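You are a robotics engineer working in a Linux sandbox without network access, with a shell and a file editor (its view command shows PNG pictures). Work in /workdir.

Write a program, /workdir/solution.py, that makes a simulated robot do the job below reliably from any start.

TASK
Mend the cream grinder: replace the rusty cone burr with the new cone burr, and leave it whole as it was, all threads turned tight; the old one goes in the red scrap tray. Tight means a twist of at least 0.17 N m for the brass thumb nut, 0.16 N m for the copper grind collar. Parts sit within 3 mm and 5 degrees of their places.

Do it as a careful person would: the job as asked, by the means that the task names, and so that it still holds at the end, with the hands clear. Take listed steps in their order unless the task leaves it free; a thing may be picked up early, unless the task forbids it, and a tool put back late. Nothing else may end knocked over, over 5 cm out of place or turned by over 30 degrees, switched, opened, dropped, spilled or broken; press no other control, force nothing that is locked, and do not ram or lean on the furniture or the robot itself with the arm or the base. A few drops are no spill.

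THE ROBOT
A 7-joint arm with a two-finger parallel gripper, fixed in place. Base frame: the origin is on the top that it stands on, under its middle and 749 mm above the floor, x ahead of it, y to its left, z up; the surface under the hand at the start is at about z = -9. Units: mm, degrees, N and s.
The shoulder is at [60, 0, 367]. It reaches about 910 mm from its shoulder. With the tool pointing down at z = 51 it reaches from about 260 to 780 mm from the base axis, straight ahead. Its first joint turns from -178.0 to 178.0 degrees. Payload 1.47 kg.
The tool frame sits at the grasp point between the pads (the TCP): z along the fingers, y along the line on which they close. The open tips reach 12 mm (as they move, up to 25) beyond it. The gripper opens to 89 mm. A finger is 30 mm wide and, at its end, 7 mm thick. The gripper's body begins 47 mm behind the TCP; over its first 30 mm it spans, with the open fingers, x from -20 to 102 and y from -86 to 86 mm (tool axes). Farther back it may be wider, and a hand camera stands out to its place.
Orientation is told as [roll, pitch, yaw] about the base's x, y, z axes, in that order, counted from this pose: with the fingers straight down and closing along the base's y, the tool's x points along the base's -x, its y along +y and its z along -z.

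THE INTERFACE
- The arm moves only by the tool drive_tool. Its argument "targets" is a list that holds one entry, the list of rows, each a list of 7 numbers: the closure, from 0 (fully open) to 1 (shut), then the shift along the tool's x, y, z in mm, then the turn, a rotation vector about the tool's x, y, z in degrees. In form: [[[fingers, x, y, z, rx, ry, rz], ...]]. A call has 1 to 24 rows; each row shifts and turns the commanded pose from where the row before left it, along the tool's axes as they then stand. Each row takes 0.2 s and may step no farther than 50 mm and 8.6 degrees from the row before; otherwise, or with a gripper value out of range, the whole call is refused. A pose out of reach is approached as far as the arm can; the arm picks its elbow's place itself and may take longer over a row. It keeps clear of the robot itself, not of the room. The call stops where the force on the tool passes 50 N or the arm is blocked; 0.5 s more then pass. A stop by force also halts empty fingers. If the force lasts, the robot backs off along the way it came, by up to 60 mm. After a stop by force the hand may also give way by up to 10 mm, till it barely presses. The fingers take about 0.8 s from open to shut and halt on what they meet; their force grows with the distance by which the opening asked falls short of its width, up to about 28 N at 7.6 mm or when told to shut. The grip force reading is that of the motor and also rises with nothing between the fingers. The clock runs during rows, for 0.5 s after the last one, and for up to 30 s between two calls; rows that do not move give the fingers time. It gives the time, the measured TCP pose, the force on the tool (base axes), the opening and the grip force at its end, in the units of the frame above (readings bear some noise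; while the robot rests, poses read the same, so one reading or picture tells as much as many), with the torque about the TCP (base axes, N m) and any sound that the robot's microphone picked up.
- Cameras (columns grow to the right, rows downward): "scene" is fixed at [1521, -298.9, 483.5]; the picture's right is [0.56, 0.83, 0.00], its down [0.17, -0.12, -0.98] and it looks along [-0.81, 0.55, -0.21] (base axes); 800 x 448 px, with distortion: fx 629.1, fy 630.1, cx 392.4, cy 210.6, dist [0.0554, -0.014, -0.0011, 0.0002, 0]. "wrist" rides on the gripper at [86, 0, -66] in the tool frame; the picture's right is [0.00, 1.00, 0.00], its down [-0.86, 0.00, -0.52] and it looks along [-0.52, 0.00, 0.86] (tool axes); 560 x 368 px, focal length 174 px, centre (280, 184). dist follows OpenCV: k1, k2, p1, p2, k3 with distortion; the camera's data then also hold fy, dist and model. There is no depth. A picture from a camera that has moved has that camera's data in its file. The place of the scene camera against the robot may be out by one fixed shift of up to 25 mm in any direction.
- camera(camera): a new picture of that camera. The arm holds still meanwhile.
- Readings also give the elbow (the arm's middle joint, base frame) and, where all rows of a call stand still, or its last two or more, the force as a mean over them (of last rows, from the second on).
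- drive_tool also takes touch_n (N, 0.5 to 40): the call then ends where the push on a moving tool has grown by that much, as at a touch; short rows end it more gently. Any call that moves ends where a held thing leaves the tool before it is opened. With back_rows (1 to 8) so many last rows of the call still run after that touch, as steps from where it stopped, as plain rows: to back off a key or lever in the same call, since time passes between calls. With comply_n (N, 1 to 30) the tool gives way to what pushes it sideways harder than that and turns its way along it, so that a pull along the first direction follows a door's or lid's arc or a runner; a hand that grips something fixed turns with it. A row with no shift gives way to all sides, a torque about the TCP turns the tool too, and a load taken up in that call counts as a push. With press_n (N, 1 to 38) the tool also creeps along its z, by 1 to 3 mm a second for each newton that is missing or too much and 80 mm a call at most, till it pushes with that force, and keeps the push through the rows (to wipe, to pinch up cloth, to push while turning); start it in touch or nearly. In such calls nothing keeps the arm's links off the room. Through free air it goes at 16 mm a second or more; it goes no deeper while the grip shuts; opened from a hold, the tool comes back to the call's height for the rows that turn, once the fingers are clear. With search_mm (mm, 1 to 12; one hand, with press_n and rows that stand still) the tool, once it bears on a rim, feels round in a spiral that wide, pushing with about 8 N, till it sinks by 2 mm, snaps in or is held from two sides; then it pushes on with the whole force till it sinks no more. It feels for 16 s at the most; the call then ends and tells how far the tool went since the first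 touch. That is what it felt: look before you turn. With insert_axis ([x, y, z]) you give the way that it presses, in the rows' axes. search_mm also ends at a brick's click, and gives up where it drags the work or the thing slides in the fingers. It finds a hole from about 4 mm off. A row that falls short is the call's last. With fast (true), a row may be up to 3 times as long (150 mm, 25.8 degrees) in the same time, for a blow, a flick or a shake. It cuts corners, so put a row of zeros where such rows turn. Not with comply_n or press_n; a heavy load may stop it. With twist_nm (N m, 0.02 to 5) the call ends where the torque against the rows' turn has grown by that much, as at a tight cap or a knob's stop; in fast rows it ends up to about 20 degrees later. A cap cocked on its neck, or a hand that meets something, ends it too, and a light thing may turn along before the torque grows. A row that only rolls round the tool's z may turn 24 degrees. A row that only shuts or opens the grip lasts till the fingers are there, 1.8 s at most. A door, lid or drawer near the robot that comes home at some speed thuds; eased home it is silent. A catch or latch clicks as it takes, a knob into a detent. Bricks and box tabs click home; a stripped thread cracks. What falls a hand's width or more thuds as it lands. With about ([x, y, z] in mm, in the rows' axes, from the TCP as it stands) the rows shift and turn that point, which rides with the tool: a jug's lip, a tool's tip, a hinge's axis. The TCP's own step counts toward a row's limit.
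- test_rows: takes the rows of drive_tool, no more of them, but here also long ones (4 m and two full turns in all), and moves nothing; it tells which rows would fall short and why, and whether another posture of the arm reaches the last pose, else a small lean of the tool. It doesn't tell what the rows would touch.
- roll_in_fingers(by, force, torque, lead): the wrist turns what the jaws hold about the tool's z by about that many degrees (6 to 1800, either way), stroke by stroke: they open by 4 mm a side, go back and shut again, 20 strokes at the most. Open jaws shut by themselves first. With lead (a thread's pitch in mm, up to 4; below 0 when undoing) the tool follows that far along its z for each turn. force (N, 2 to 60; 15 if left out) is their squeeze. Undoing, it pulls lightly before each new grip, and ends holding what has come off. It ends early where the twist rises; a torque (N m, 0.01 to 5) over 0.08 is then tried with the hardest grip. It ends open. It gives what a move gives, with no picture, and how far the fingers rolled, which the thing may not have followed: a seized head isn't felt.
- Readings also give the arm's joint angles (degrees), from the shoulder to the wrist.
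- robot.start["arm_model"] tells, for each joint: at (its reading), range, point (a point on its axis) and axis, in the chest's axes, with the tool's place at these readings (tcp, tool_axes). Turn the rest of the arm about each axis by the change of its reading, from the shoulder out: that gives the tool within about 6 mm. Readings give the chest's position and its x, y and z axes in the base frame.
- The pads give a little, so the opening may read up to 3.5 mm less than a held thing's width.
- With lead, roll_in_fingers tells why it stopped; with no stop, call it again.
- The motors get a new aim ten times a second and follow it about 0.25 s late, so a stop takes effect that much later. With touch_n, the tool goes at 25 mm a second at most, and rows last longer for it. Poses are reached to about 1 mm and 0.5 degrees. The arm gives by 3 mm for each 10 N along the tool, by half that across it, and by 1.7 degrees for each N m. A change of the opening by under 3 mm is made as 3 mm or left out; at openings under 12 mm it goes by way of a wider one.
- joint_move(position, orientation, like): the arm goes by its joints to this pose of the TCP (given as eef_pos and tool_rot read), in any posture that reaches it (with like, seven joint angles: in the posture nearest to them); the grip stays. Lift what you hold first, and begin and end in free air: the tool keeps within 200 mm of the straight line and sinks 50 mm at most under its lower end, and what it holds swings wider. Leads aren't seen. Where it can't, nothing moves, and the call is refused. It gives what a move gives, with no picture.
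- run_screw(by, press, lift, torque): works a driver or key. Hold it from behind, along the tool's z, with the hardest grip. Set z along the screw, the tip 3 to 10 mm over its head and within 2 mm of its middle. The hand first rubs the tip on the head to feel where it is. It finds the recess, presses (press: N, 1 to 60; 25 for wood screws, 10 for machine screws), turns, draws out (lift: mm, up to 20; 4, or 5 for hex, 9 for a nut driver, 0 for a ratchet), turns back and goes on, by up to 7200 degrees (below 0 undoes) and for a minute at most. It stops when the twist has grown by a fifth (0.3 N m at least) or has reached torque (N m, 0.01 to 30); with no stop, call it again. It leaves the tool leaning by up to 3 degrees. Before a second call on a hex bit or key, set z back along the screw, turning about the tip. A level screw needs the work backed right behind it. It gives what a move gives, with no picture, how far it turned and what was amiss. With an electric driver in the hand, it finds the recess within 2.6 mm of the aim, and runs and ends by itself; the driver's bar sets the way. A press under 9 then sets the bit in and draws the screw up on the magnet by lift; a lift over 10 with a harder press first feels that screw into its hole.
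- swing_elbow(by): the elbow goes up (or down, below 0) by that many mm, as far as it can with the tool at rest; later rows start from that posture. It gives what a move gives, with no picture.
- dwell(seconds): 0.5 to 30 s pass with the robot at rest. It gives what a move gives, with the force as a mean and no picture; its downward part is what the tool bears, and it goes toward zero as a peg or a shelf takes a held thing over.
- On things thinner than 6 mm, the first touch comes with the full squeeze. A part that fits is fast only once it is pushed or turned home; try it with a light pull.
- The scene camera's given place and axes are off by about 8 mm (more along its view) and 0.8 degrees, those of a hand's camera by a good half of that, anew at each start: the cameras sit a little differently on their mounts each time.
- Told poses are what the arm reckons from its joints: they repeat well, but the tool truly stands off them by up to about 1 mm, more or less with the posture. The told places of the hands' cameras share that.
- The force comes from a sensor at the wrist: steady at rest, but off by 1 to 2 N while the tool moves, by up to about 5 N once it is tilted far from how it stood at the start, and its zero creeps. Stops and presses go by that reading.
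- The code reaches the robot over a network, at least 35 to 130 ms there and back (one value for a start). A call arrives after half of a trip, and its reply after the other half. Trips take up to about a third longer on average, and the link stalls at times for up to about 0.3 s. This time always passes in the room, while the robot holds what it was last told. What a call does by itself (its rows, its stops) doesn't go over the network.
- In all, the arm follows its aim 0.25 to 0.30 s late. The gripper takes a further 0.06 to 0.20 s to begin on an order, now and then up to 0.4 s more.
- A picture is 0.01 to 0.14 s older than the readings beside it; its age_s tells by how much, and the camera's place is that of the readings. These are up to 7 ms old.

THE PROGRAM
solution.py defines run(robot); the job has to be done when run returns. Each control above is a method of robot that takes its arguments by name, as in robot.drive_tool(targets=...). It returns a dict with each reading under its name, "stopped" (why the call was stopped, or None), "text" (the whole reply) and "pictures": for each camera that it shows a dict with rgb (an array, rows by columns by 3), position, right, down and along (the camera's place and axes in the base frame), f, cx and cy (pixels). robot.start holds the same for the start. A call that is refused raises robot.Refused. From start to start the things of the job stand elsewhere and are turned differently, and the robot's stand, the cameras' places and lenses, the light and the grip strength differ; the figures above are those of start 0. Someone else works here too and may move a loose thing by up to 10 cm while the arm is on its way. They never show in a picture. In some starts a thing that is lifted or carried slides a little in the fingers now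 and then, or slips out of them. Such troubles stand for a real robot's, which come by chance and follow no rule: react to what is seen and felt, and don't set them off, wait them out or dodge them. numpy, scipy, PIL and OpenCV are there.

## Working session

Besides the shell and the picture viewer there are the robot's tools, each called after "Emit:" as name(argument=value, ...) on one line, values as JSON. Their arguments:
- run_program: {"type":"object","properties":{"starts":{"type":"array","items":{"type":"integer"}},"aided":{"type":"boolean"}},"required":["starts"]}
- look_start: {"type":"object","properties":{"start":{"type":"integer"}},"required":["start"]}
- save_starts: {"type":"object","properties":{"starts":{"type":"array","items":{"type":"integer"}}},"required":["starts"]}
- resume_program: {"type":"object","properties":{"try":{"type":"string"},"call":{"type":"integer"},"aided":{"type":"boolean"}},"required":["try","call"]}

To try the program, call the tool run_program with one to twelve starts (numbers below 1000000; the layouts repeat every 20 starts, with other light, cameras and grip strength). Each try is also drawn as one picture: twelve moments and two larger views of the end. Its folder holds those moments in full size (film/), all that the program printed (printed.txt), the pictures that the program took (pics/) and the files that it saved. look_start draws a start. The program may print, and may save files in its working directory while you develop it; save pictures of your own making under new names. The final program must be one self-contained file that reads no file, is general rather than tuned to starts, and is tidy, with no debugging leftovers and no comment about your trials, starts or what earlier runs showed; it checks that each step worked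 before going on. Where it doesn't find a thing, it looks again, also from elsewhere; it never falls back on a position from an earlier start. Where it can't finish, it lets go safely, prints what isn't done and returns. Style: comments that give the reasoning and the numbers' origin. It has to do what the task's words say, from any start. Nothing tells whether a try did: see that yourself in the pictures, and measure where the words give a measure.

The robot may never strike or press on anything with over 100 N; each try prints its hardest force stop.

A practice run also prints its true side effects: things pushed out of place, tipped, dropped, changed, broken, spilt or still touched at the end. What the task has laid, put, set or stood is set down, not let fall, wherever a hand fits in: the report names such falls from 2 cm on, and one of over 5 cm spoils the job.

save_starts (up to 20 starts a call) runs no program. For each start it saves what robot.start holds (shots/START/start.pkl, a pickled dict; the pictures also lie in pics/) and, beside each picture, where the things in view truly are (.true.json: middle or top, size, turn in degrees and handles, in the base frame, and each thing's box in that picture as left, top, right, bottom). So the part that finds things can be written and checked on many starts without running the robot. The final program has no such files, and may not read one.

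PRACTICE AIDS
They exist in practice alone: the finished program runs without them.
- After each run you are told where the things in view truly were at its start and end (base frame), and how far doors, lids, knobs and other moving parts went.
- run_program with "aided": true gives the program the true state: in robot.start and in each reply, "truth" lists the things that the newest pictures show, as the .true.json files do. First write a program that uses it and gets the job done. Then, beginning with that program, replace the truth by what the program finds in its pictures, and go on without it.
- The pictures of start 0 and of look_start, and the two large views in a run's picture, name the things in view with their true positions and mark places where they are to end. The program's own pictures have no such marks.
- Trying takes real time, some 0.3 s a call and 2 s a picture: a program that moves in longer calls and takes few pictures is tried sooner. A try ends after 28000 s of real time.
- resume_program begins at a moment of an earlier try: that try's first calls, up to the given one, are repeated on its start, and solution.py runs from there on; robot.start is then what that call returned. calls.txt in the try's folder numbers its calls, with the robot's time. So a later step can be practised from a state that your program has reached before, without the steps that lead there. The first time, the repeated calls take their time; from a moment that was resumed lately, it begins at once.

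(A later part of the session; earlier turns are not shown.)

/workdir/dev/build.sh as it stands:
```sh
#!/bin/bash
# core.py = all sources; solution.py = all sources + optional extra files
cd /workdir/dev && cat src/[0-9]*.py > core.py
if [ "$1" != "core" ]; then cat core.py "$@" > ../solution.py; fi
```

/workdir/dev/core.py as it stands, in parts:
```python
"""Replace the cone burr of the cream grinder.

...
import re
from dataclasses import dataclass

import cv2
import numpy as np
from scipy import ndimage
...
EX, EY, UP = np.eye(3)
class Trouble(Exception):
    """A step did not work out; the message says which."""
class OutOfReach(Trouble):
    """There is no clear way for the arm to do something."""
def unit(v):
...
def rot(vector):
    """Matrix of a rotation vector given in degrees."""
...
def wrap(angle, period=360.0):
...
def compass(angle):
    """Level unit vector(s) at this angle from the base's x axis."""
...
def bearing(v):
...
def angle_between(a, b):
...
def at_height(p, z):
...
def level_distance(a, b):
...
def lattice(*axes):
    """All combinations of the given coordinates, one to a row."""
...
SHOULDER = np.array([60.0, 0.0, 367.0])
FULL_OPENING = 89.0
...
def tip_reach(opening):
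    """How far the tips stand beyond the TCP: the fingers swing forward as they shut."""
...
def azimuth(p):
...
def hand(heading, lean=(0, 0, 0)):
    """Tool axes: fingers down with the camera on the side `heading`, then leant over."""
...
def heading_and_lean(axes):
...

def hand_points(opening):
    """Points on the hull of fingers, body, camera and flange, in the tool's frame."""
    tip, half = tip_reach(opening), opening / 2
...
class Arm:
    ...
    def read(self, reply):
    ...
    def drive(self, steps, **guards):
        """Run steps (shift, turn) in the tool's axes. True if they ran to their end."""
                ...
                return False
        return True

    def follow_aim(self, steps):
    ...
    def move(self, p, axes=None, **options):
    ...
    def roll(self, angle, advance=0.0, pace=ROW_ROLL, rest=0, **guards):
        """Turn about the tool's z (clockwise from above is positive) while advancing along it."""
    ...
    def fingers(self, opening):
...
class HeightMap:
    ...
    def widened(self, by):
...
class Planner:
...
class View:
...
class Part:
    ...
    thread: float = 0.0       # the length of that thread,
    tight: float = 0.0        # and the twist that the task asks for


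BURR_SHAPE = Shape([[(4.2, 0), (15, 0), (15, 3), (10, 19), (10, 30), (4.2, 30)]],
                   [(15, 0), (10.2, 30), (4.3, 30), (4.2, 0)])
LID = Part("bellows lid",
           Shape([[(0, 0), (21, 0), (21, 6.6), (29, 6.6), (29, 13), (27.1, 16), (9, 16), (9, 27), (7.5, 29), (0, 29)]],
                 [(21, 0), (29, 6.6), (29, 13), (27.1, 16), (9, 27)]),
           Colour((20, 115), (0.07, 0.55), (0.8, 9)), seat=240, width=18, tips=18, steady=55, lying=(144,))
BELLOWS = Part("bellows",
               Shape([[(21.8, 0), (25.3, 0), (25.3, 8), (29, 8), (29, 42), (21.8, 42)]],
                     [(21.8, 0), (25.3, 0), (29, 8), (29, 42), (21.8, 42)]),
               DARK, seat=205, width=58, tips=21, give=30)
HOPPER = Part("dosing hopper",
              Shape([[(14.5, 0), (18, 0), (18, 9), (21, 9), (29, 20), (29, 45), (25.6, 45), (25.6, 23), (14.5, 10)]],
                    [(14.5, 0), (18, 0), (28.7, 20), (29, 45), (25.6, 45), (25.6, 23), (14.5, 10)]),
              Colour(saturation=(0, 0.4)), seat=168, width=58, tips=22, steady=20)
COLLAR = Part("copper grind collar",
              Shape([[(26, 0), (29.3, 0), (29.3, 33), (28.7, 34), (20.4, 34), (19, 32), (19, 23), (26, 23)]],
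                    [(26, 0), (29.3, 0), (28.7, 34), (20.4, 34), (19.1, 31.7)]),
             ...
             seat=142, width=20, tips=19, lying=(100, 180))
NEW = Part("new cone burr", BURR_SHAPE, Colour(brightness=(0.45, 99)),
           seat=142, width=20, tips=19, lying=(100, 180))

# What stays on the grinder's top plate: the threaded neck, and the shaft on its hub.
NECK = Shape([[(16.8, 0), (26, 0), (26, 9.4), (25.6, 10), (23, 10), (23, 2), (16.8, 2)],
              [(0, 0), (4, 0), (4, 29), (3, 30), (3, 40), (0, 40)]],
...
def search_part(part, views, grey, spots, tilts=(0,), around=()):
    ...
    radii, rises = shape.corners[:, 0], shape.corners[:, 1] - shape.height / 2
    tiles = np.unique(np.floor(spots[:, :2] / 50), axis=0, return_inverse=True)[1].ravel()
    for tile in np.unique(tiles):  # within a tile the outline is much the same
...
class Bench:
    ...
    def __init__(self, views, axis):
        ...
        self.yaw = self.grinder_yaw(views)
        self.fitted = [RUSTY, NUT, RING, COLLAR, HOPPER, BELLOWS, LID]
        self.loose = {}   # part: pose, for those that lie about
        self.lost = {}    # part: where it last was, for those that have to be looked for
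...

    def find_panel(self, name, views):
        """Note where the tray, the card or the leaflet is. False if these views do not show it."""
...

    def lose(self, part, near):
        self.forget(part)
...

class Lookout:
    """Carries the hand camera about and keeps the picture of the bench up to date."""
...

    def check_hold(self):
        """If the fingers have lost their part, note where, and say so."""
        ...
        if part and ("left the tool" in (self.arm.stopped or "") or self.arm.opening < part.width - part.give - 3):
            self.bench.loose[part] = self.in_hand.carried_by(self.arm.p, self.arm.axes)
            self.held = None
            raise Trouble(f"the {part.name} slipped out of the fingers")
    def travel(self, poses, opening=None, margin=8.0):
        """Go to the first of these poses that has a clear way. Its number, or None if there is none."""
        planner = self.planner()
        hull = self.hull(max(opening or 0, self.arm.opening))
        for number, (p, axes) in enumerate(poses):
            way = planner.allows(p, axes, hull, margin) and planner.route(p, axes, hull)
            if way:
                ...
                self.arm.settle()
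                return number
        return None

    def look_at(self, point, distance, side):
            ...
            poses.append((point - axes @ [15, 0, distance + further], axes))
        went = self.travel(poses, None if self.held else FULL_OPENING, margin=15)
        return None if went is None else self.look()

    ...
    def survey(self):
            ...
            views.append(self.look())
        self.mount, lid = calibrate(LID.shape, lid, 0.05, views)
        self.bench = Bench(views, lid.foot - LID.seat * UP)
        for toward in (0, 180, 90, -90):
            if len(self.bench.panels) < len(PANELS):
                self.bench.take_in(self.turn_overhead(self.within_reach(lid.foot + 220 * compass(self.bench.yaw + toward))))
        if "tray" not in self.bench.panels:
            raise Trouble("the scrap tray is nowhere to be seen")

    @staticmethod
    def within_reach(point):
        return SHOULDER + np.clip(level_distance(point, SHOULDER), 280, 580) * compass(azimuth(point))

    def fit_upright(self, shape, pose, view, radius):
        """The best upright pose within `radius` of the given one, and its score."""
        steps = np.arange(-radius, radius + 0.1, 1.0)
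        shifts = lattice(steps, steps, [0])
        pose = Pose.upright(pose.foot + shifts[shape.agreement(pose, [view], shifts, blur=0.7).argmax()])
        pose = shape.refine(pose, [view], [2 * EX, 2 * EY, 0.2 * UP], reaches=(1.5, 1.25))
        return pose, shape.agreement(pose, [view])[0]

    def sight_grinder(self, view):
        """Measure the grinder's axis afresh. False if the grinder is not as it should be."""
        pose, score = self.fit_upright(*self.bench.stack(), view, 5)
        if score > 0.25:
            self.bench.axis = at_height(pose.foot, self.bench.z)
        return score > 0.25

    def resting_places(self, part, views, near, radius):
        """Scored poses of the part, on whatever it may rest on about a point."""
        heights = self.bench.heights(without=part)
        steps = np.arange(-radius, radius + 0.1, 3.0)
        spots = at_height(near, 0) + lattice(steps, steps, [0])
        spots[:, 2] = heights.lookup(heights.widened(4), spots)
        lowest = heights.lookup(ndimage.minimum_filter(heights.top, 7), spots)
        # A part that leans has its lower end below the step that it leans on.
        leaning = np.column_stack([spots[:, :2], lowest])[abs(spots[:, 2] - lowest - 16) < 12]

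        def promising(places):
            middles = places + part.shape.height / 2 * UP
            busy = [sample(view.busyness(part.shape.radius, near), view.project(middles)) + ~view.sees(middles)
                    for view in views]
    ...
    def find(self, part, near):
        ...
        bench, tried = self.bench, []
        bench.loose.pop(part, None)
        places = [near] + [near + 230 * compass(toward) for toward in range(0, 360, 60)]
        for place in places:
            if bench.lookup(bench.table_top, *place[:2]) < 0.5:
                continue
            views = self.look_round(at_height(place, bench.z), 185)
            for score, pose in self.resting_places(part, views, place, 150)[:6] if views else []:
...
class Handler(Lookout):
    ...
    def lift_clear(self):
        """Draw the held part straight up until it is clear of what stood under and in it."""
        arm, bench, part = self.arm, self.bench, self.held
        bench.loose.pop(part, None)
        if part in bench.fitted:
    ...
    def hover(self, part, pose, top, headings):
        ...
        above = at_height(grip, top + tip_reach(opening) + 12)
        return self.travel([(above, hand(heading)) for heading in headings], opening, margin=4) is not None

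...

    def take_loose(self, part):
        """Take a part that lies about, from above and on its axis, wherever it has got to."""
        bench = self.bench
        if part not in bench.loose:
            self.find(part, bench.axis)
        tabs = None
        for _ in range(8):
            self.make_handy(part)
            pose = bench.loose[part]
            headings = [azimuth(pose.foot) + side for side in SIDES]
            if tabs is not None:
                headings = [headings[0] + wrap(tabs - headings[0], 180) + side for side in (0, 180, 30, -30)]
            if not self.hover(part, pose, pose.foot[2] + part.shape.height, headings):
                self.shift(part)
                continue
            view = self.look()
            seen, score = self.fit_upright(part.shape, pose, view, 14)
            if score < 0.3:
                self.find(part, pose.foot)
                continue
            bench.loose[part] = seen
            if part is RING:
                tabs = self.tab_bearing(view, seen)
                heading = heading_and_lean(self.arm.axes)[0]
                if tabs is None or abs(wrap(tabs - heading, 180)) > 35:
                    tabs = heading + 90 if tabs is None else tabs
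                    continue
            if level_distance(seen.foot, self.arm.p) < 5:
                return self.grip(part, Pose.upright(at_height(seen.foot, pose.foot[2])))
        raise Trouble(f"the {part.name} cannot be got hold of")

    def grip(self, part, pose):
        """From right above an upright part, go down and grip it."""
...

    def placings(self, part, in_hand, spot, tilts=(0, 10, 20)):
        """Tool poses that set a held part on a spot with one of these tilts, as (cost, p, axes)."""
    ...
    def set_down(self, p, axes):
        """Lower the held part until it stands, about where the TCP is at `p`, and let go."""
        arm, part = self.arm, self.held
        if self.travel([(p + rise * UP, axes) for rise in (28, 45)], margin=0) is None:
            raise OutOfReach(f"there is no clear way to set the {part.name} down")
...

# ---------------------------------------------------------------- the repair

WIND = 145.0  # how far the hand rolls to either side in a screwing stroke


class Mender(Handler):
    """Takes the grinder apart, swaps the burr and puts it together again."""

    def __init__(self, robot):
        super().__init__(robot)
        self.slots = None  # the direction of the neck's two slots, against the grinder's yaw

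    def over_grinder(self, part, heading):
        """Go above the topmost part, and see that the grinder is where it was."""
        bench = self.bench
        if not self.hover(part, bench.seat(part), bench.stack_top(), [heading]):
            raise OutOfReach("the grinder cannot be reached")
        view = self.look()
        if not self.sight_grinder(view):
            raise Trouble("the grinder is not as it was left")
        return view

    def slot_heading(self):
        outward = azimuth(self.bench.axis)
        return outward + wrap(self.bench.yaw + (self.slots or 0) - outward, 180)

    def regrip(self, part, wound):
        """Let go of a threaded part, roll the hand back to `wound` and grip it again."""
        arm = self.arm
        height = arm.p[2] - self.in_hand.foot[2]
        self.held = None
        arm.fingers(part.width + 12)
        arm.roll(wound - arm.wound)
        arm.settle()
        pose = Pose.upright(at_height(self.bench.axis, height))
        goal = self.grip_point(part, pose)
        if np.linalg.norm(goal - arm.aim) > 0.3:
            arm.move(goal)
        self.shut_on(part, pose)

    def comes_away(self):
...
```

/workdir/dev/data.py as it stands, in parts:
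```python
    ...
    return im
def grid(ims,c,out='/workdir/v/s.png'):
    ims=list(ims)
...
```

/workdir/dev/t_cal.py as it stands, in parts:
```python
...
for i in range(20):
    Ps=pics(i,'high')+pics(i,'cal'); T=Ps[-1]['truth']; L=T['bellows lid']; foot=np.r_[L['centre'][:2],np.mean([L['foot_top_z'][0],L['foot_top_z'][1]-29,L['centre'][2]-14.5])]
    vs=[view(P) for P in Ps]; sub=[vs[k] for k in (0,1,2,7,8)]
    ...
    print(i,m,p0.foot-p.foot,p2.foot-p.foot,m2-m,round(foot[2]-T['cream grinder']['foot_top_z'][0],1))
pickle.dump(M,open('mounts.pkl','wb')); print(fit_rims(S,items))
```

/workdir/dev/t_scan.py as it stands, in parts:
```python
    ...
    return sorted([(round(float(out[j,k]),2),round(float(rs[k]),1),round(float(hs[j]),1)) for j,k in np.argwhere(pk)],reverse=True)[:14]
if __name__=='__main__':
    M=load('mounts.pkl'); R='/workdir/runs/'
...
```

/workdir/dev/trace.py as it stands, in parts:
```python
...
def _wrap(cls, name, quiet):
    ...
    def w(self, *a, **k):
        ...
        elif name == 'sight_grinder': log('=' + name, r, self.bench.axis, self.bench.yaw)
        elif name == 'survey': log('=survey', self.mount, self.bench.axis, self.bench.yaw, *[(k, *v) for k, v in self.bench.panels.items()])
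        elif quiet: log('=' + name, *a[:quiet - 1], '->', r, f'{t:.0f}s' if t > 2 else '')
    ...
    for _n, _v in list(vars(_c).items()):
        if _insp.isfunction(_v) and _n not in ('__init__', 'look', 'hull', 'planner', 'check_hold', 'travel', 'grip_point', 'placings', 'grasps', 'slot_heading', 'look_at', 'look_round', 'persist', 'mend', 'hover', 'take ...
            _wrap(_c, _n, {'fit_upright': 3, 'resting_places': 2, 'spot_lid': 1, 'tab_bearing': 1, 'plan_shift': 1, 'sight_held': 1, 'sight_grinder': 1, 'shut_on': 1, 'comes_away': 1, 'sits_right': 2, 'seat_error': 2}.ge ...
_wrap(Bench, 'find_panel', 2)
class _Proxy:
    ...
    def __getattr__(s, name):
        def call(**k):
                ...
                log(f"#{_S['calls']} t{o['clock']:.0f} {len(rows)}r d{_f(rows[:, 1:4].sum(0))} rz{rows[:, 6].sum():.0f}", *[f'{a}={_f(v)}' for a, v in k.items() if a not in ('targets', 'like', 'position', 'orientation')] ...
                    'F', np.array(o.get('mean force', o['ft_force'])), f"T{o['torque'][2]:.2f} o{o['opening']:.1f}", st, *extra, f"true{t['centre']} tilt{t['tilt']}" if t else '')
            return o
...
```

```bash
cd /workdir/dev; grep -h "tab_bearing" ../runs/012_start3/log.txt; python3 - <<'E'
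from ed import *
sub('''    def find_panel(self''','''    def refine_yaw(self, view):
        """The straight edges of the top plate give the grinder's turn to half a degree."""
        yaws = self.yaw + np.arange(-25, 25, 0.25)
        outward = compass(yaws[:, None] + np.arange(0, 360, 90))[:, None, :, None]
        along = np.cross(UP, outward)
        edges = outward * np.arange(41, 52, 0.3)[:, None, None, None] + along * np.linspace(-40, 40, 27)[:, None]
        scores = view.follows(self.axis + PLATE_TOP * UP + edges, along).mean(-1).max(1).mean(1)
        if scores.max() > 0.5:
            self.yaw = yaws[scores.argmax()]

    def find_panel(self''')
sub("        self.fitted = [RUSTY, NUT, RING, COLLAR, HOPPER, BELLOWS, LID]\n","        self.fitted = [RUSTY, *COVERING]\n")
sub("\n# What stays on the grinder's top plate","COVERING = (NUT, RING, COLLAR, HOPPER, BELLOWS, LID)  # what goes on after the cone burr, in order\n\n# What stays on the grinder's top plate")
sub('''    def lose(self, part, near):''','''    def comes_next(self, part):
        return len(self.fitted) == (COVERING.index(part) + 1 if part in COVERING else 0)

    def lose(self, part, near):''')
sub("            self.bench.loose[part] = self.in_hand.carried_by(self.arm.p, self.arm.axes)\n","            self.bench.lose(part, self.arm.p)\n")
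sub('''    def check_hold(self):''','''    def held_pose(self):
        return self.in_hand.carried_by(self.arm.p, self.arm.axes)

    def check_hold(self):''')
sub('''        for number, (p, axes) in enumerate(poses):
            way = planner.allows(p, axes, hull, margin) and planner.route(p, axes, hull)''','''        berth = 22 if self.held else 14  # a carried part may slide down the fingers
        for p, axes in poses:
            way = planner.allows(p, axes, hull, margin) and planner.route(p, axes, hull, berth)''')
sub('''clear way. Its number, or None if there is none."""''','''clear way. False if none has."""''')
sub('''                return number
        return None''','''                return True
        return False''')
sub('''        went = self.travel(poses, None if self.held else FULL_OPENING, margin=15)
        return None if went is None else self.look()''','''        return self.look() if self.travel(poses, None if self.held else FULL_OPENING, margin=15) else None''')
span("        self.mount, lid = calibrate(LID.shape, lid, 0.05, views)",None,'''        mount, lid = calibrate(LID.shape, lid, 0.05, views)
        if min(LID.shape.agreement(lid, [view])[0] for view in views) < 0.4:
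            raise Trouble("the grinder moved while it was being measured")
        self.mount, self.bench = mount, Bench(views, lid.foot - LID.seat * UP)
        self.find_panels()

    def find_panels(self):
        """Look from high over each side of the grinder for the tray, the card and the leaflet."""
        bench = self.bench
        for toward in (0, 180, 90, -90):
            if len(bench.panels) < len(PANELS):
                bench.take_in(self.look_round(bench.axis + 220 * compass(bench.yaw + toward), 300))
        if "tray" not in bench.panels:
            raise Trouble("the scrap tray is nowhere to be seen")

    def fit_upright(self, shape, pose, views, radius):
        """The best upright pose within `radius` of the given one, and its score."""
        step = max(1.0, radius / 45)
        steps = np.arange(-radius, radius + 0.1, step)
        shifts = lattice(steps, steps, [0])
        pose = Pose.upright(pose.foot + shifts[shape.agreement(pose, views, shifts, 0.4 + 0.3 * step).argmax()])
        pose = shape.refine(pose, views, [2 * EX, 2 * EY, 0.1 * UP], reaches=(1.5, 1.25))
        return pose, shape.agreement(pose, views)[0]

    def sight_grinder(self, view):
        """Measure the grinder's axis afresh. False if the grinder is not where or as it should be."""
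        bench = self.bench
        if self.held:
            view.mask(self.held.shape.surface(self.held_pose()))
        pose, score = self.fit_upright(*bench.stack(), [view], 5)
        if score < GRINDER_SCORE:
            return False
        # Single sightings scatter by half a millimetre, so small changes are averaged.
        change = at_height(pose.foot, bench.z) - bench.axis
        bench.axis = bench.axis + change * (0.6 if np.linalg.norm(change) < 1.2 else 1)
        bench.refine_yaw(view)
        return True

    def follow_grinder(self):
        """Look for the grinder about its last place, since someone may have moved it."""
        bench = self.bench
        shape, pose = bench.stack()
        for radius in (135, 12):
            views = self.look_round(pose.at(shape.height), 110)
            pose, score = self.fit_upright(shape, pose, views, radius)
        if score < GRINDER_SCORE:
            raise Trouble("the grinder is not as it was left")
        bench.axis = at_height(pose.foot, bench.z)
        bench.yaw = bench.grinder_yaw(views)

    def resting_places(self, part, views, near, radius):
        """Scored poses of the part, on whatever it may rest on about a point."""
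        bench = self.bench
        heights = bench.heights(without=part)
        steps = np.arange(-radius, radius + 0.1, 3.0)
        spots = at_height(near, 0) + lattice(steps, steps, [0])
        spots[:, 2] = heights.lookup(heights.widened(4), spots)
        lowest = heights.lookup(ndimage.minimum_filter(heights.top, 7), spots)
        # A part that leans has its lower end below the step that it leans on.
        leaning = np.column_stack([spots[:, :2], lowest])[spots[:, 2] - lowest > 4]

        def promising(places):
            middles = places + part.shape.height / 2 * UP
            busy = [sample(view.busyness(part.shape.radius, near), view.project(middles)) + ~view.sees(middles)
                    for view in views]
            return places[(np.min(busy, 0) > 0.07) & (np.min(busy, 0) < 1) & (places[:, 2] < bench.z + 260)]

        found = search_part(part, views, bench.grey, promising(np.vstack([spots, leaning])), (0, *part.lying))
        slanted = search_part(part, views, bench.grey, promising(leaning[leaning[:, 2] < bench.z + 15]), (30, 60))
        found += [(0.88 * score, pose) for score, pose in slanted]
        if bench.comes_next(part) and level_distance(near, bench.axis) < radius + 10:
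            steps = np.arange(-12, 13, 2)
            perches = bench.axis + lattice(steps, steps, np.arange(part.seat, bench.stack_top() - bench.z + 3, 3))
            found += search_part(part, views, bench.grey, perches, (0, 20), [bench.stack()])
        return sorted(found, key=lambda result: -result[0])

    def examine(self, part, near):
        """Look closely from three sides and note the part's pose. False if it is not there."""
        views = self.look_round(near, 55 + part.shape.radius)
        found = self.resting_places(part, views, near, 24) if len(views) > 1 else []
        if found and found[0][0] > PART_SCORE:
            self.bench.note(part, found[0][1])
        else:
            self.bench.lose(part, near)
        return part not in self.bench.lost

    def find(self, part):
        """Search for a lost part, first about where it last was and then further afield."""
        bench, near, tried = self.bench, self.bench.lost[part], []
        for place in [near] + [near + 230 * compass(toward) for toward in range(0, 360, 60)]:
            if bench.lookup(bench.table_top, *place[:2]) < 0.5:
                continue
            place = at_height(place, bench.z)
            views = self.look_round(place, 185)
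            for score, pose in self.resting_places(part, views, place, 150)[:6] if views else []:
                middle = pose.at(part.shape.height / 2)
                if score > 0.75 * PART_SCORE and all(np.linalg.norm(middle - other) > 20 for other in tried):
                    tried.append(middle)
                    if self.examine(part, middle):
                        return
        bench.lose(part, near)
        raise Trouble(f"the {part.name} is nowhere to be seen")


''')
sub('''class Lookout:''','''# Least agreement of outline and picture that counts as seeing a thing. The real
# thing scores 0.45 to 0.9, chance edges seldom as much as 0.3.
GRINDER_SCORE, PART_SCORE = 0.33, 0.32


class Lookout:''')
sub("np.floor(spots[:, :2] / 50), axis=0","np.floor(spots / [50, 50, 25]), axis=0")

# ---- handling
sub('''        bench.loose.pop(part, None)
        if part in bench.fitted:
            bench.fitted.remove(part)
        planner = self.planner()
        pose = self.in_hand.carried_by(arm.p, arm.axes)
''','''        self.bench.forget(part)
        planner, pose = self.planner(), self.held_pose()
''')
sub("        arm, bench, part = self.arm, self.bench, self.held\n","        arm, part = self.arm, self.held\n")
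sub("opening, margin=4) is not None","opening, margin=4)")
span("    def take_loose(self, part):","    def grip(self",'''    def take_loose(self, part):
        """Take an upright part from above and on its axis. False if it is not there."""
        bench, tabs = self.bench, None
        for _ in range(6):
            pose = bench.loose[part]
            headings = [azimuth(pose.foot) + side for side in SIDES]
            if tabs is not None:
                headings = [headings[0] + wrap(tabs - headings[0], 180) + side for side in (0, 30, -30)]
            if not self.hover(part, pose, pose.foot[2] + part.shape.height, headings):
                self.shift(part)
                return False
            view = self.look()
            seen, score = self.fit_upright(part.shape, pose, [view], 14)
            if score < PART_SCORE:
                break
            bench.loose[part] = seen = Pose.upright(at_height(seen.foot, pose.foot[2]))
            if part is RING:  # its tabs have to stay clear of the pads and in the camera's view
                tabs = self.tab_bearing(view, seen)
                heading = heading_and_lean(self.arm.axes)[0]
                if tabs is None or abs(wrap(tabs - heading, 180)) > 35:
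                    tabs = heading + 90 if tabs is None else tabs
                    continue
            if level_distance(seen.foot, self.arm.p) < 5:
                self.grip(part, seen)
                return True
        bench.lose(part, pose.foot)
        return False

''')
span("    def placings(self",None,'''    def placings(self, part, in_hand, spot, tilt=0.0, leeway=20.0):
        """Tool poses that set a held part on a spot at about this tilt, best first, as (p, axes)."""
        surface, found = part.shape.surface(in_hand), []
        for nod in range(-60, 61, 5):
            miss = abs(angle_between(hand(0) @ rot(EY * nod) @ in_hand.axis, UP) - tilt)
            for side in range(-135, 136, 15) if miss <= leeway + 1 else ():
                axes = hand(azimuth(spot) + side) @ rot(EY * nod)
                p = at_height(spot - axes @ in_hand.at(part.shape.height / 2), spot[2] - (surface @ axes[2]).min())
                found.append((abs(nod) + 1.3 * miss + 0.05 * abs(side), p, axes))
        return [placing[1:] for placing in sorted(found, key=lambda placing: placing[0])]

    def set_down(self, p, axes):
        """Lower the held part until it stands, about where the TCP is at `p`, and let go."""
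        arm, part = self.arm, self.held
        if not self.travel([(p + rise * UP, axes) for rise in (28, 45)], margin=0):
            raise OutOfReach(f"there is no clear way to set the {part.name} down")
        in_the_air = self.lower(p - 12 * UP, 17)
        self.check_hold()
        if in_the_air:
            raise Trouble(f"there is nothing to bear the {part.name}")
        pose = self.in_hand.carried_by(at_height(arm.p, p[2]), arm.axes)
        self.bench.loose[part] = pose if pose.tilt > 3 else Pose.upright(pose.foot)
        self.let_go(min(max(arm.opening, part.width) + 34, FULL_OPENING), 35)

    def park(self):
        """Stand the held part on bare table near the grinder."""
        part, bench = self.held, self.bench
        for spot in bench.free_spots(part.shape.radius + 42, 115, bench.axis):
            placings = self.placings(part, self.in_hand, spot, leeway=180)
            p, axes = min(placings, key=lambda placing: angle_between(placing[1][:, 0], compass(azimuth(spot))))
            if not self.travel([(p + 40 * UP - back * axes[:, 0], axes) for back in (50, 25)]):
                continue
            view = self.look()
            view.mask(part.shape.surface(self.held_pose()))
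            patch = spot + (part.shape.radius + 10) * lattice(*[np.linspace(-1, 1, 13)] * 2, [0])
            # Something may have been put there since the table was mapped.
            if TABLE_GREY.fits(view.colours(patch[view.sees(patch)]), bench.grey).mean() > 0.8:
                return self.set_down(p, axes)
        raise OutOfReach(f"there is no room to put the {part.name}")

    def grasps(self, part, pose):
        """Ways to pinch a part across its axis however it lies, best first, as (p, axes, width)."""
        level, found = unit(np.cross(UP, pose.axis + 1e-3 * EX)), []
        for around in range(0, 360, 15):
            across = rot(pose.axis * around) @ level
            if abs(across[2]) > 0.4:
                continue
            along_axis = np.column_stack([np.cross(pose.axis, across), across, -pose.axis])
            for cost, slant, in_hand, width in part.holds:
                axes = along_axis @ rot(-EY * slant)
                leaning = angle_between(axes[:, 2], -UP)
                if leaning < 61 and abs(wrap(bearing(axes[:, 0]) - azimuth(pose.foot))) < 150:
                    # What the hand cannot make good by leaning when it puts the part down is left as tilt.
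                    cost += leaning + 60 * abs(across[2]) + 1.2 * max(abs(slant) - 50, 0)
                    found.append((cost, pose.foot - axes @ in_hand.foot, axes, width))
        return [grasp[1:] for grasp in sorted(found, key=lambda grasp: grasp[0])]

    def shifts(self, part, pose, planner, spots, laid=False):
        """Pairs of a grasp and a placing that stand the part on one of the spots, or lay it there."""
        tilt, leeway = (min(part.lying[0], 100), 15) if laid else (0, part.steady)
        for p, axes, width in self.grasps(part, pose):
            in_hand = pose.seen_from(p, axes)
            if abs(angle_between(in_hand.axis, -UP) - tilt) > leeway + 60:
                continue
            hull = np.vstack([hand_points(width + 18), hand_points(width + 8)])
            if planner.allows(p - 1.5 * UP, axes, hull):
                placings = (placing for spot in spots for placing in self.placings(part, in_hand, spot, tilt, leeway)
                            if planner.allows(*placing, hull, 2.5))
                for placing in islice(placings, 0, 12 if laid else 1, 2):
                    # It is only worth laying a part down so that it can be stood up from there.
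                    if not laid or next(self.shifts(part, in_hand.carried_by(*placing), planner, spots), None):
                        yield p, axes, width, placing
                        break

    def plan_shift(self, part):
        pose, planner = self.bench.loose[part], self.planner(without=part)
        spots = [spot for elbow_room in (190, 150, 115)
                 for spot in self.bench.free_spots(part.shape.radius + 45, elbow_room, pose.foot, part)[:1]]
        for laid in (False, True):
            yield from islice(self.shifts(part, pose, planner, spots, laid), 10)

    def shift(self, part):
        """Bring a part out onto open table, standing it up as far as one grip allows."""
        pose = self.bench.loose[part]
        for p, axes, width, placing in self.plan_shift(part):
            rises = 2 * part.shape.radius + np.array([5, 25])
            if not self.travel([(p + rise * UP, axes) for rise in rises], width + 18, margin=0):
                continue
            if not self.lower(p, 6) and self.arm.p[2] > p[2] + 3:
                self.let_go(width + 25)
                raise Trouble(f"the fingers met something on the way to the {part.name}")
            self.shut_on(part, pose, width)
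            self.lift_clear()
            self.set_down(*placing)
            self.examine(part, self.bench.loose[part].at(part.shape.height / 2))
            return
        raise OutOfReach(f"the {part.name} cannot be reached")

    def is_handy(self, part):
        """Whether a loose part stands upright where the hand can take it from above."""
        pose, planner = self.bench.loose[part], self.planner(without=part)
        grip, hull = self.grip_point(part, pose) + UP, hand_points(min(part.width + 24, FULL_OPENING))
        return (pose.tilt < 7 and abs(level_distance(grip, SHOULDER) - 455) < 205
                and any(planner.allows(grip, hand(azimuth(grip) + side), hull) for side in SIDES))

    def make_handy(self, part):
        """Find a part if it is lost, and bring it to where and how it can be taken from above."""
        for _ in range(6):
            if part in self.bench.lost:
                self.find(part)
            if part in self.bench.fitted or self.is_handy(part):
                return
            self.shift(part)
        raise Trouble(f"the {part.name} will not stand up")


''')
sub("from dataclasses import dataclass\n","from dataclasses import dataclass\nfrom functools import cache, cached_property\nfrom itertools import islice\n")
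sub("def hand_points(opening):","@cache\ndef hand_points(opening):")
sub('''    tight: float = 0.0        # and the twist that the task asks for
''','''    tight: float = 0.0        # and the twist that the task asks for

    @cached_property
    def holds(self):
        """Ways for it to sit between the pads, as (cost, slant, pose in the tool's frame, width)."""
        shape, found = self.shape, []
        widest = shape.corners[shape.corners[:, 0] > shape.radius - 0.1, 1].mean()
        usual = (self.tips + shape.height) / 2 + 1
        for extra, height, width in ((0, usual, self.width), (40, widest, 2 * shape.radius)):
            tip = tip_reach(width)
            pad = lattice(np.linspace(-15, 15, 11), [width / 2 + 1.5], tip - np.arange(0, 40, 3))
            for slant in range(-180, 180, 5):
                axis = rot(EY * slant) @ -UP
                for off_middle, depth in ((0, 12), (0, 6), (5, 6), (-5, 6), (9.5, 5.5), (-9.5, 5.5)):
                    pose = Pose([off_middle, 0, tip - depth] - height * axis, axis)
                    if not shape.contains((pad - pose.foot) @ pose.frame()).any():  # nothing wider is in the way
                        found.append((extra + abs(off_middle) - depth, slant, pose, width))
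        return found
''')
open('src/60_job.py','w').write('''# ---------------------------------------------------------------- the repair

WIND = 140.0  # how far the hand rolls to either side in a screwing stroke


class Mender(Handler):
    """Takes the grinder apart, swaps the burr and puts it together again."""

    def __init__(self, robot):
        super().__init__(robot)
        self.slots = 0.0  # the direction of the neck's two slots, against the grinder's yaw

    def slot_heading(self):
        outward = azimuth(self.bench.axis)
        return outward + wrap(self.bench.yaw + self.slots - outward, 180)

    def heading_for(self, part, turning):
        """The hand's heading at the grinder: wound up for a thread, along the slots for the ring."""
        return self.slot_heading() if part is RING else azimuth(self.bench.axis) + turning * WIND * bool(part.pitch)

    def over_grinder(self, part):
        """Go above the topmost part, wherever the grinder now is."""
        bench = self.bench
        for _ in range(3):
            if not self.hover(part, bench.seat(part), bench.stack_top() + part.thread, [self.heading_for(part, -1)]):
                raise OutOfReach("the grinder cannot be reached")
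            view = self.look()
            if self.sight_grinder(view):
                return view
            self.follow_grinder()
        raise Trouble("the grinder is not as it was left")

    def regrip(self, part, wound, rise):
        """Let go of a threaded part that stands `rise` over its seat, roll the hand back and grip again."""
        arm, pose = self.arm, Pose.upright(self.bench.seat(part).at(rise))
        goal = self.grip_point(part, pose)
        self.held = None
        arm.fingers(part.width + 12)
        arm.roll(wound - arm.wound, arm.aim[2] - goal[2])
        if level_distance(goal, arm.aim) > 0.9 or angle_between(arm.aim_axes[:, 2], -UP) > 0.7:
            arm.move(goal, hand(azimuth(goal) - wound))
        self.idle_twist = arm.twist
        self.shut_on(part, pose)

    def comes_away(self):
        """A light pull, which tells a part that is loose from one that its thread holds."""
        free = self.arm.move(self.arm.aim + 6 * UP, pace=1, touch_n=4)
        self.check_hold()
        return free

    def unscrew(self, part):
        arm, rise = self.arm, 0.0
        for _ in range(14):
            wound = arm.wound
            arm.roll(-WIND - wound, part.pitch * (-WIND - wound) / 360)
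            rise = min(rise + part.pitch * (wound - arm.wound) / 360, part.thread)
            if self.comes_away():
                return
            self.regrip(part, WIND, rise)
        self.let_go(part.width + 24)
        raise Trouble(f"the {part.name} does not come off")

    def take_fitted(self, part):
        bench = self.bench
        view = self.over_grinder(part)
        tabs = self.tab_bearing(view, bench.seat(part)) if part is RING else None
        if tabs is not None:
            self.slots = wrap(tabs - bench.yaw, 180)
        self.grip(part, bench.seat(part))
        if part.pitch:
            self.unscrew(part)
        return True

    def take(self, part):
        """End with the part in the fingers, held from above and clear of everything."""
        for _ in range(5):
            if self.held is part:
                return
            self.make_handy(part)
            if self.take_fitted(part) if part in self.bench.fitted else self.take_loose(part):
                self.lift_clear()
        raise Trouble(f"the {part.name} cannot be got hold of")

    def take_off(self, part):
        if part in self.bench.lost:
            self.make_handy(part)
        if part not in self.bench.loose or level_distance(self.bench.loose[part].foot, self.bench.axis) < 110:
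            self.take(part)
            self.park()

    def in_tray(self, part):
        origin, yaw = self.bench.panels["tray"]
        if part not in self.bench.loose:
            return False
        middle = (self.bench.loose[part].at(part.shape.height / 2) - origin) @ rot(UP * yaw)
        return bool((abs(middle[:2]) < np.array(TRAY_SIZE) / 2 - 10).all())

    def sight_tray(self):
        """See where the tray is now, first from short of its last place and then from further off."""
        bench = self.bench
        origin = bench.panels["tray"][0]
        view = self.look_at(origin - 70 * compass(azimuth(origin)), 170, 0)
        if not (view and bench.find_panel("tray", [view])):
            del bench.panels["tray"]
            bench.views = []
            bench.take_in(self.look_round(origin, 300))
            self.find_panels()

    def scrap(self, part):
        """Stand the old burr in the middle of the tray."""
        bench = self.bench
        self.take(part)
        self.sight_tray()
        planner, hull = self.planner(), hand_points(part.width + 34)
        for p, axes in self.placings(part, self.in_hand, bench.panels["tray"][0] + TRAY_FLOOR * UP, leeway=part.steady):
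            if planner.allows(p, axes, hull) and planner.allows(p + 45 * UP, axes, hull):
                self.set_down(p, axes)
                self.examine(part, bench.loose[part].at(part.shape.height / 2))
                if not self.in_tray(part):
                    raise Trouble(f"the {part.name} is not in the tray")
                return
        raise OutOfReach("the scrap tray cannot be reached")

    def sight_held(self, view):
        """Measure how the part sits in the fingers now; it may have slid along them."""
        arm, part, pose = self.arm, self.held, self.held_pose()
        across, closing, along = arm.axes.T
        if part is BELLOWS:
            view = view.squashed(pose.foot, closing, (arm.opening + 1) / part.width)
        shifts = lattice(np.arange(-3, 3.1, 0.6), np.arange(-8, 22, 0.7)) @ [across, along]
        pose = Pose(pose.foot + shifts[part.shape.agreement(pose, [view], shifts, blur=0.7).argmax()], pose.axis)
        pose = part.shape.refine(pose, [view], [across, 0.4 * closing, 2 * along], [closing], reaches=(2, 1.5, 1.25))
        score = part.shape.agreement(pose, [view])[0]
        if score > PART_SCORE:
            self.in_hand = pose.seen_from(arm.p, arm.axes)
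        return score

    def offer(self, part):
        """Bring the held part over its seat. The TCP's place when the part is home."""
        arm, bench = self.arm, self.bench
        for _ in range(3):
            heading = self.heading_for(part, 1)
            axes = hand(heading)
            above = at_height(bench.axis, bench.stack_top() + 25 + self.in_hand.foot[2])
            # Short of the axis, one picture shows both the seat and the part in the fingers.
            if not self.travel([(above - (part.shape.radius + 25) * axes[:, 0], axes)], margin=0):
                raise OutOfReach("the grinder cannot be reached")
            view = self.look()
            self.sight_held(view)
            tabs = self.tab_bearing(view, self.held_pose()) if part is RING else None
            if not self.sight_grinder(view):
                self.follow_grinder()
                continue
            if tabs is not None:
                axes = hand(heading + wrap(self.slot_heading() - tabs, 180))
            home = bench.seat(part).foot - axes @ self.in_hand.foot
            arm.move(at_height(home, max(arm.aim[2], bench.stack_top() + 20 + self.in_hand.foot[2])), axes, pace=20)
            self.check_hold()
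            return home
        raise Trouble("the grinder is not as it was left")

    def coax(self, part, attempt):
        """Help a part that has stopped short: by a light push, and after that by feeling round."""
        arm, still = self.arm, [np.zeros(6)] * 3
        if attempt:
            arm.drive(still, press_n=7, search_mm=3)
        elif part is RING:  # rocking lets its tabs find the slots
            arm.drive(still + [np.r_[np.zeros(5), turn] for turn in [1.0] * 4 + [-1.0] * 8 + [1.0] * 4], press_n=4)
        else:
            arm.drive(still, press_n=5)
        self.lower(arm.aim - 45 * UP, 45)
        self.check_hold()

    def insert(self, part):
        """Lower the held part onto its seat, or onto the start of its thread."""
        bench = self.bench
        home = self.offer(part)
        rest = bench.seat(part).foot[2] + part.thread
        self.lower(home - 9 * UP, bench.stack_top() - bench.seat(part).foot[2] + 14)
        self.check_hold()
        for attempt in range(3):
            if attempt or abs(self.held_pose().foot[2] - rest) > 1.3:
                self.sight_held(self.look())
            if self.held_pose().foot[2] - rest < 1.8:
                return
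            if attempt < 2:
                self.coax(part, attempt)
        self.lift_clear()
        raise Trouble(f"the {part.name} does not go into its place")

    def run_down(self, part):
        """Turn a part down its thread until the twist begins to rise."""
        arm, turned, caught = self.arm, 0.0, False
        for _ in range(14):
            if not caught:
                arm.move(arm.aim - 1.2 * UP)  # about 3 N, so that the thread takes
            wound = arm.wound
            arm.roll(WIND - wound, part.pitch * (WIND - wound) / 360, pace=12, twist_nm=0.08)
            turned += arm.wound - wound
            rise = max(part.thread - part.pitch * turned / 360, 0)
            if "torque" in (arm.stopped or ""):
                return rise
            caught = caught or not self.comes_away()
            if not caught:
                turned, rise = 0.0, part.thread
                self.lower(arm.aim - 12 * UP, 12)
            self.regrip(part, -WIND, rise)
        return None

    def tighten(self, part):
        """Turn by small steps, reading the twist at rest, to half as much again as is asked.

        A stop by twist is no use here: the hand springs back after it and would undo the thread.
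        """
        arm, best = self.arm, 0.0
        for _ in range(3):
            self.regrip(part, -30, 0)
            for _ in range(24):
                arm.roll(3, part.pitch * 3 / 360, rest=1)
                twist = arm.twist - self.idle_twist
                # A weak grip slides round before the full twist, and then its best has to do.
                if twist > 1.5 * part.tight or best > 1.2 * part.tight and twist > best - 0.015 and twist <= best:
                    return True
                best = max(best, twist)
        return False

    def sits_right(self, part, views):
        """Whether the pictures show the part level and down on its seat."""
        bench = self.bench
        bench.forget(part)
        seat, below = bench.seat(part), [bench.stack()]
        shifts = np.arange(-2, 12, 0.7)[:, None] * UP
        pose = Pose.upright(seat.foot + shifts[part.shape.agreement(seat, views, shifts, 0.7, below).argmax()])
        pose = part.shape.refine(pose, views, [0.5 * EX, 0.5 * EY, 2 * UP], [EX, EY], below)
        score = part.shape.agreement(pose, views, around=below)[0]
        bench.fitted.append(part)
        self.last_seat = (score, pose.foot - seat.foot, pose.tilt)
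        return score > PART_SCORE and np.linalg.norm(pose.foot - seat.foot) < 2.5 and pose.tilt < 4

    def fit(self, part):
        arm, bench = self.arm, self.bench
        self.take(part)
        self.insert(part)
        bench.fitted.append(part)
        left = self.run_down(part) if part.pitch else 0
        # A thread that binds with half of it still to go is crossed, and must not be forced.
        fast = not part.pitch or left is not None and left < part.thread / 2 and self.tighten(part)
        self.let_go(min(part.width + 24, FULL_OPENING), bench.stack_top() + 40 - arm.p[2])
        if not fast:
            raise Trouble(f"the {part.name} does not screw down")
        view = self.look()
        self.sight_grinder(view)
        top = at_height(bench.axis, bench.stack_top())
        if not (self.sits_right(part, [view]) or self.sits_right(part, self.look_round(top, 50))):
            bench.lose(part, top)
            raise Trouble(f"the {part.name} does not sit right")

    def persist(self, step, *part):
        """Do a step, and when it goes wrong, go at it again from how things then are."""
        for tries_left in reversed(range(4)):
            try:
                return step(*part)
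            except Trouble as trouble:
                if not tries_left:
                    raise
                print(f"Trying again: {trouble}.")
                if part and part[0] in self.bench.loose and not self.held:
                    self.bench.lose(part[0], self.bench.loose[part[0]].foot)

    def mend(self):
        self.persist(self.survey)
        # The new burr is made sure of before anything is taken apart.
        self.bench.lose(NEW, self.bench.panels.get("card", [self.bench.axis])[0])
        self.persist(self.make_handy, NEW)
        for part in reversed(COVERING):
            self.persist(self.take_off, part)
        self.persist(self.scrap, RUSTY)
        for part in (NEW, *COVERING):
            self.persist(self.fit, part)


def run(robot):
    mender = Mender(robot)
    try:
        mender.mend()
        print("Done.")
    except (Trouble, robot.Refused) as trouble:
        print(f"Not done: {trouble}.")
''')
s=open('trace.py').read()
s=s.replace("'slot_heading',","'slot_heading', 'heading_for', 'held_pose', 'shifts', 'plan_shift', 'is_handy', 'take_fitted',").replace("'fit_upright': 3","'fit_upright': 1").replace("'seat_error': 2","'in_tray': 1")
s=s.replace("        elif name == 'survey'","        elif name == 'sits_right': log('=sits_right', r, *self.last_seat)\n        elif name == 'survey'")
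s=s.replace("""if t else '')""","""if t else '', f"yaw{t['yaw']:.0f}" if t and j.held.pitch else '', 'q' + str([int(v) for v in o['joint angles']]) if abs(o['joint angles'][2]) > 40 or 'short' in st else '')""")
open('trace.py','w').write(s)
E
./build.sh core; cat > t_plan.py <<'E'
from core import *; from data import *; import util,time,sys
M=load('mounts.pkl')
def mk(i):
    Ps=pics(i,'high')+pics(i,'cal')[:4]; T=(pics(i,'cal')+pics(i,'burr'))[-1]['truth']; g=at_height(T['bellows']['centre'],T['cream grinder']['foot_top_z'][0])
    j=Mender(types.SimpleNamespace(start=util.start(i))); j.bench=Bench([view(P,M[i]) for P in Ps],g); put(j,g+330*UP,hand(azimuth(g))); return j,T
def try_plan(j,part):
    a=j.bench.loose[part].axis; k=-1
    for k,(p,R,w,(p2,R2)) in enumerate(j.plan_shift(part)):
        put(j,j.bench.axis+330*UP,hand(azimuth(j.bench.axis))); P=j.planner(); hull=hand_points(89)
        for rise in 2*part.shape.radius+np.array([5,25]):
          if P.allows(p+rise*UP,R,hull) and P.route(p+rise*UP,R,hull):
            put(j,p+25*UP,R); r2=j.planner(part).route(p2+28*UP,R2,hand_points(w),22)
            return f'#{k} w{w:.0f} lean {angle_between(R[:,2],-UP):.0f} side {wrap(heading_and_lean(R)[0]-azimuth(p)):.0f} y {R[2,1]:.1f} put {angle_between(R2[:,2],-UP):.0f}/{wrap(heading_and_lean(R2)[0]-azimuth(p2)):.0f} resid {angle_between(R2@R.T@a,UP):.0f}'+('' if r2 else ' NO ROUTE2')
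    return f'NO ROUTE {k+1}'
if __name__=='__main__':
  for i in map(int,sys.argv[1:]):
    j,T=mk(i); B=T['new cone burr']; t=np.radians(B['tilt'])
    for yaw in ([0] if B['tilt']==0 else range(0,360,90)):
        a=np.sin(t)*compass(yaw+azimuth(np.array(B['centre'])))+np.cos(t)*UP; j.bench.loose[NEW]=Pose(np.array(B['centre'])-15*a,a); t0=time.time(); s=try_plan(j,NEW)
        print(i,B['tilt'],yaw,int(level_distance(B['centre'],SHOULDER)),s,f'{time.time()-t0:.0f}s',flush=True)
E
python3 t_plan.py 0 1 10 11 5 7 > /tmp/a.txt 2>&1 & python3 t_plan.py 12 14 19 8 6 17 > /tmp/b.txt 2>&1; wait; cat /tmp/a.txt /tmp/b.txt
```

```text
 =tab_bearing -> 21.83 
  =tab_bearing -> 43.32 
  =tab_bearing -> 20.48 
0 100 0 634 #0 w30 lean 15 side -0 y -0.0 put 0/-0 resid 85 1s
0 100 90 634 #0 w20 lean 35 side 89 y -0.0 put 35/0 resid 100 1s
0 100 180 634 #0 w20 lean 15 side 0 y 0.0 put 10/-76 resid 105 3s
0 100 270 634 #0 w30 lean 50 side 90 y 0.0 put 50/0 resid 100 1s
1 100 0 737 #0 w20 lean 10 side -0 y -0.0 put 10/0 resid 100 1s
1 100 90 737 #0 w30 lean 21 side 92 y 0.3 put 15/-0 resid 100 1s
1 100 180 737 #0 w30 lean 30 side -0 y 0.0 put 30/0 resid 100 1s
1 100 270 737 #0 w30 lean 15 side -93 y -0.3 put 0/0 resid 100 1s
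10 100 0 700 #0 w30 lean 5 side -0 y -0.0 put 0/-0 resid 95 1s
10 100 90 700 #0 w30 lean 5 side -89 y 0.0 put 0/-0 resid 95 1s
10 100 180 700 #0 w20 lean 50 side -0 y 0.0 put 40/-73 resid 10 1s
10 100 270 700 #0 w20 lean 5 side 91 y 0.0 put 5/-0 resid 100 1s
11 100 0 724 #0 w20 lean 10 side -0 y -0.0 put 10/0 resid 100 1s
11 100 90 724 NO ROUTE 0 1s
11 100 180 724 #0 w20 lean 50 side -0 y 0.0 put 40/-73 resid 10 1s
11 100 270 724 #0 w30 lean 21 side -92 y -0.3 put 15/0 resid 100 1s
5 0 0 199 #8 w20 lean 5 side -19 y 0.0 put 5/0 resid 0 2s
7 0 0 763 #0 w20 lean 10 side -14 y 0.0 put 10/0 resid 0 2s
12 100 0 621 #0 w20 lean 5 side -0 y -0.0 put 5/0 resid 100 1s
12 100 90 621 #0 w20 lean 50 side -92 y 0.0 put 40/-73 resid 10 1s
12 100 180 621 #0 w20 lean 5 side 0 y 0.0 put 5/-0 resid 100 1s
12 100 270 621 #0 w20 lean 50 side 92 y 0.0 put 40/-73 resid 10 1s
14 100 0 382 #0 w20 lean 30 side 0 y 0.0 put 30/-0 resid 100 1s
14 100 90 382 #0 w30 lean 30 side -89 y 0.0 put 30/15 resid 100 2s
14 100 180 382 #0 w30 lean 30 side 0 y 0.0 put 30/15 resid 100 2s
14 100 270 382 #0 w20 lean 5 side 93 y 0.0 put 5/16 resid 100 1s
19 100 0 720 #0 w30 lean 15 side 2 y 0.3 put 0/-121 resid 100 2s
19 100 90 720 NO ROUTE 0 2s
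19 100 180 720 #0 w20 lean 5 side 0 y 0.0 put 5/-0 resid 100 1s
19 100 270 720 #0 w30 lean 15 side -94 y -0.3 put 0/-136 resid 100 3s
8 31 0 763 #0 w20 lean 14 side 0 y -0.0 put 45/-0 resid 0 1s
8 31 90 763 #0 w20 lean 17 side -116 y -0.3 put 35/-59 resid 0 2s
8 31 180 763 #0 w20 lean 11 side -0 y 0.0 put 20/0 resid 0 1s
8 31 270 763 #0 w20 lean 15 side 117 y 0.3 put 20/-0 resid 5 2s
6 0 0 204 #10 w20 lean 25 side -136 y 0.0 put 60/0 resid 85 NO ROUTE2 2s
17 0 0 747 #0 w20 lean 10 side -148 y 0.0 put 10/0 resid 0 1s
```

```bash
cd /workdir/dev; cat > t_dbg.py <<'E'
from t_plan import *
ims=[]
for i in (5,6):
    j,T=mk(i); B=T['new cone burr']; j.bench.loose[NEW]=Pose(np.array(B['centre'])-15*UP,UP); print(i,B['centre'],j.bench.axis); ims.append(hmap(j,100).repeat(2,0).repeat(2,1)[16:-16])
    for k,(p,R,w,_) in enumerate(islice(j.plan_shift(NEW),0,10,4)):
        P=j.planner(); hull=hand_points(89); g=p+35*UP; print(' lean',heading_and_lean(R),P.allows(g,R,hull),P.allows(g,R,hand_points(38)))
        for h in (340,):
            poses=P.arch(g,R,h); x=j.arm.aim; out=[]
            for q,a in poses:
                for b in np.linspace(x,q,int(np.linalg.norm(q-x)/20)+2)[1:]: out.append((*b.astype(int).tolist(),int(P.headroom(P.tight,b+hull@a.T)),int(P.headroom(P.roomy,b+hull@a.T)),P.reaches(b,a)))
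                x=q
            print('  ',[o for o in out if o[4]<14 or not o[5]][:8])
    ims.append(pics(i,'burr')[0]['rgb'])
Image.fromarray(np.hstack(ims)).save('/workdir/v/s.png')
E
python3 t_dbg.py
```

```text
5 [249.0, 64.0, 21.0] [400. 209.  -6.]
 lean (-120.00000000000001, array([-4.33,  2.5 ,  0.  ])) False False
   [(252, 66, 105, 85, 85, False), (249, 65, 85, 66, 66, False)]
 lean (-60.00000000000001, array([ 4.33,  2.5 , -0.  ])) False False
   [(261, 65, 140, 110, 110, False), (257, 64, 122, 92, 91, False), (253, 63, 103, 74, 73, False), (249, 62, 85, 56, 55, False)]
 lean (-7.0167092985348775e-15, array([ 0.,  5., -0.])) True True
   []
6 [231.0, 113.0, 18.0] [231. 404.  -9.]
 lean (-105.00000000000001, array([ 0., -0.,  0.])) False False
   [(240, 119, 137, 122, 90, False), (237, 117, 119, 104, 72, False), (234, 115, 101, 85, 53, False), (231, 113, 82, 67, 35, False)]
 lean (-45.00000000000001, array([ 0., -0.,  0.])) False False
   [(240, 119, 137, 122, 110, False), (237, 117, 119, 104, 92, False), (234, 115, 101, 73, 73, False), (231, 113, 82, 55, 55, False)]
 lean (15.000000000000002, array([ 0., -0.,  0.])) False False
   [(240, 119, 137, 122, 122, False), (237, 117, 119, 104, 104, False), (234, 115, 101, 85, 85, False), (231, 113, 82, 67, 67, False)]Traceback (most recent call last):
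  File "/workdir/dev/t_dbg.py", line 13, in <module>
    ims.append(pics(i,'burr')[0]['rgb'])
               ~~~~~~~~~~~~~~^^^
IndexError: list index out of range
```

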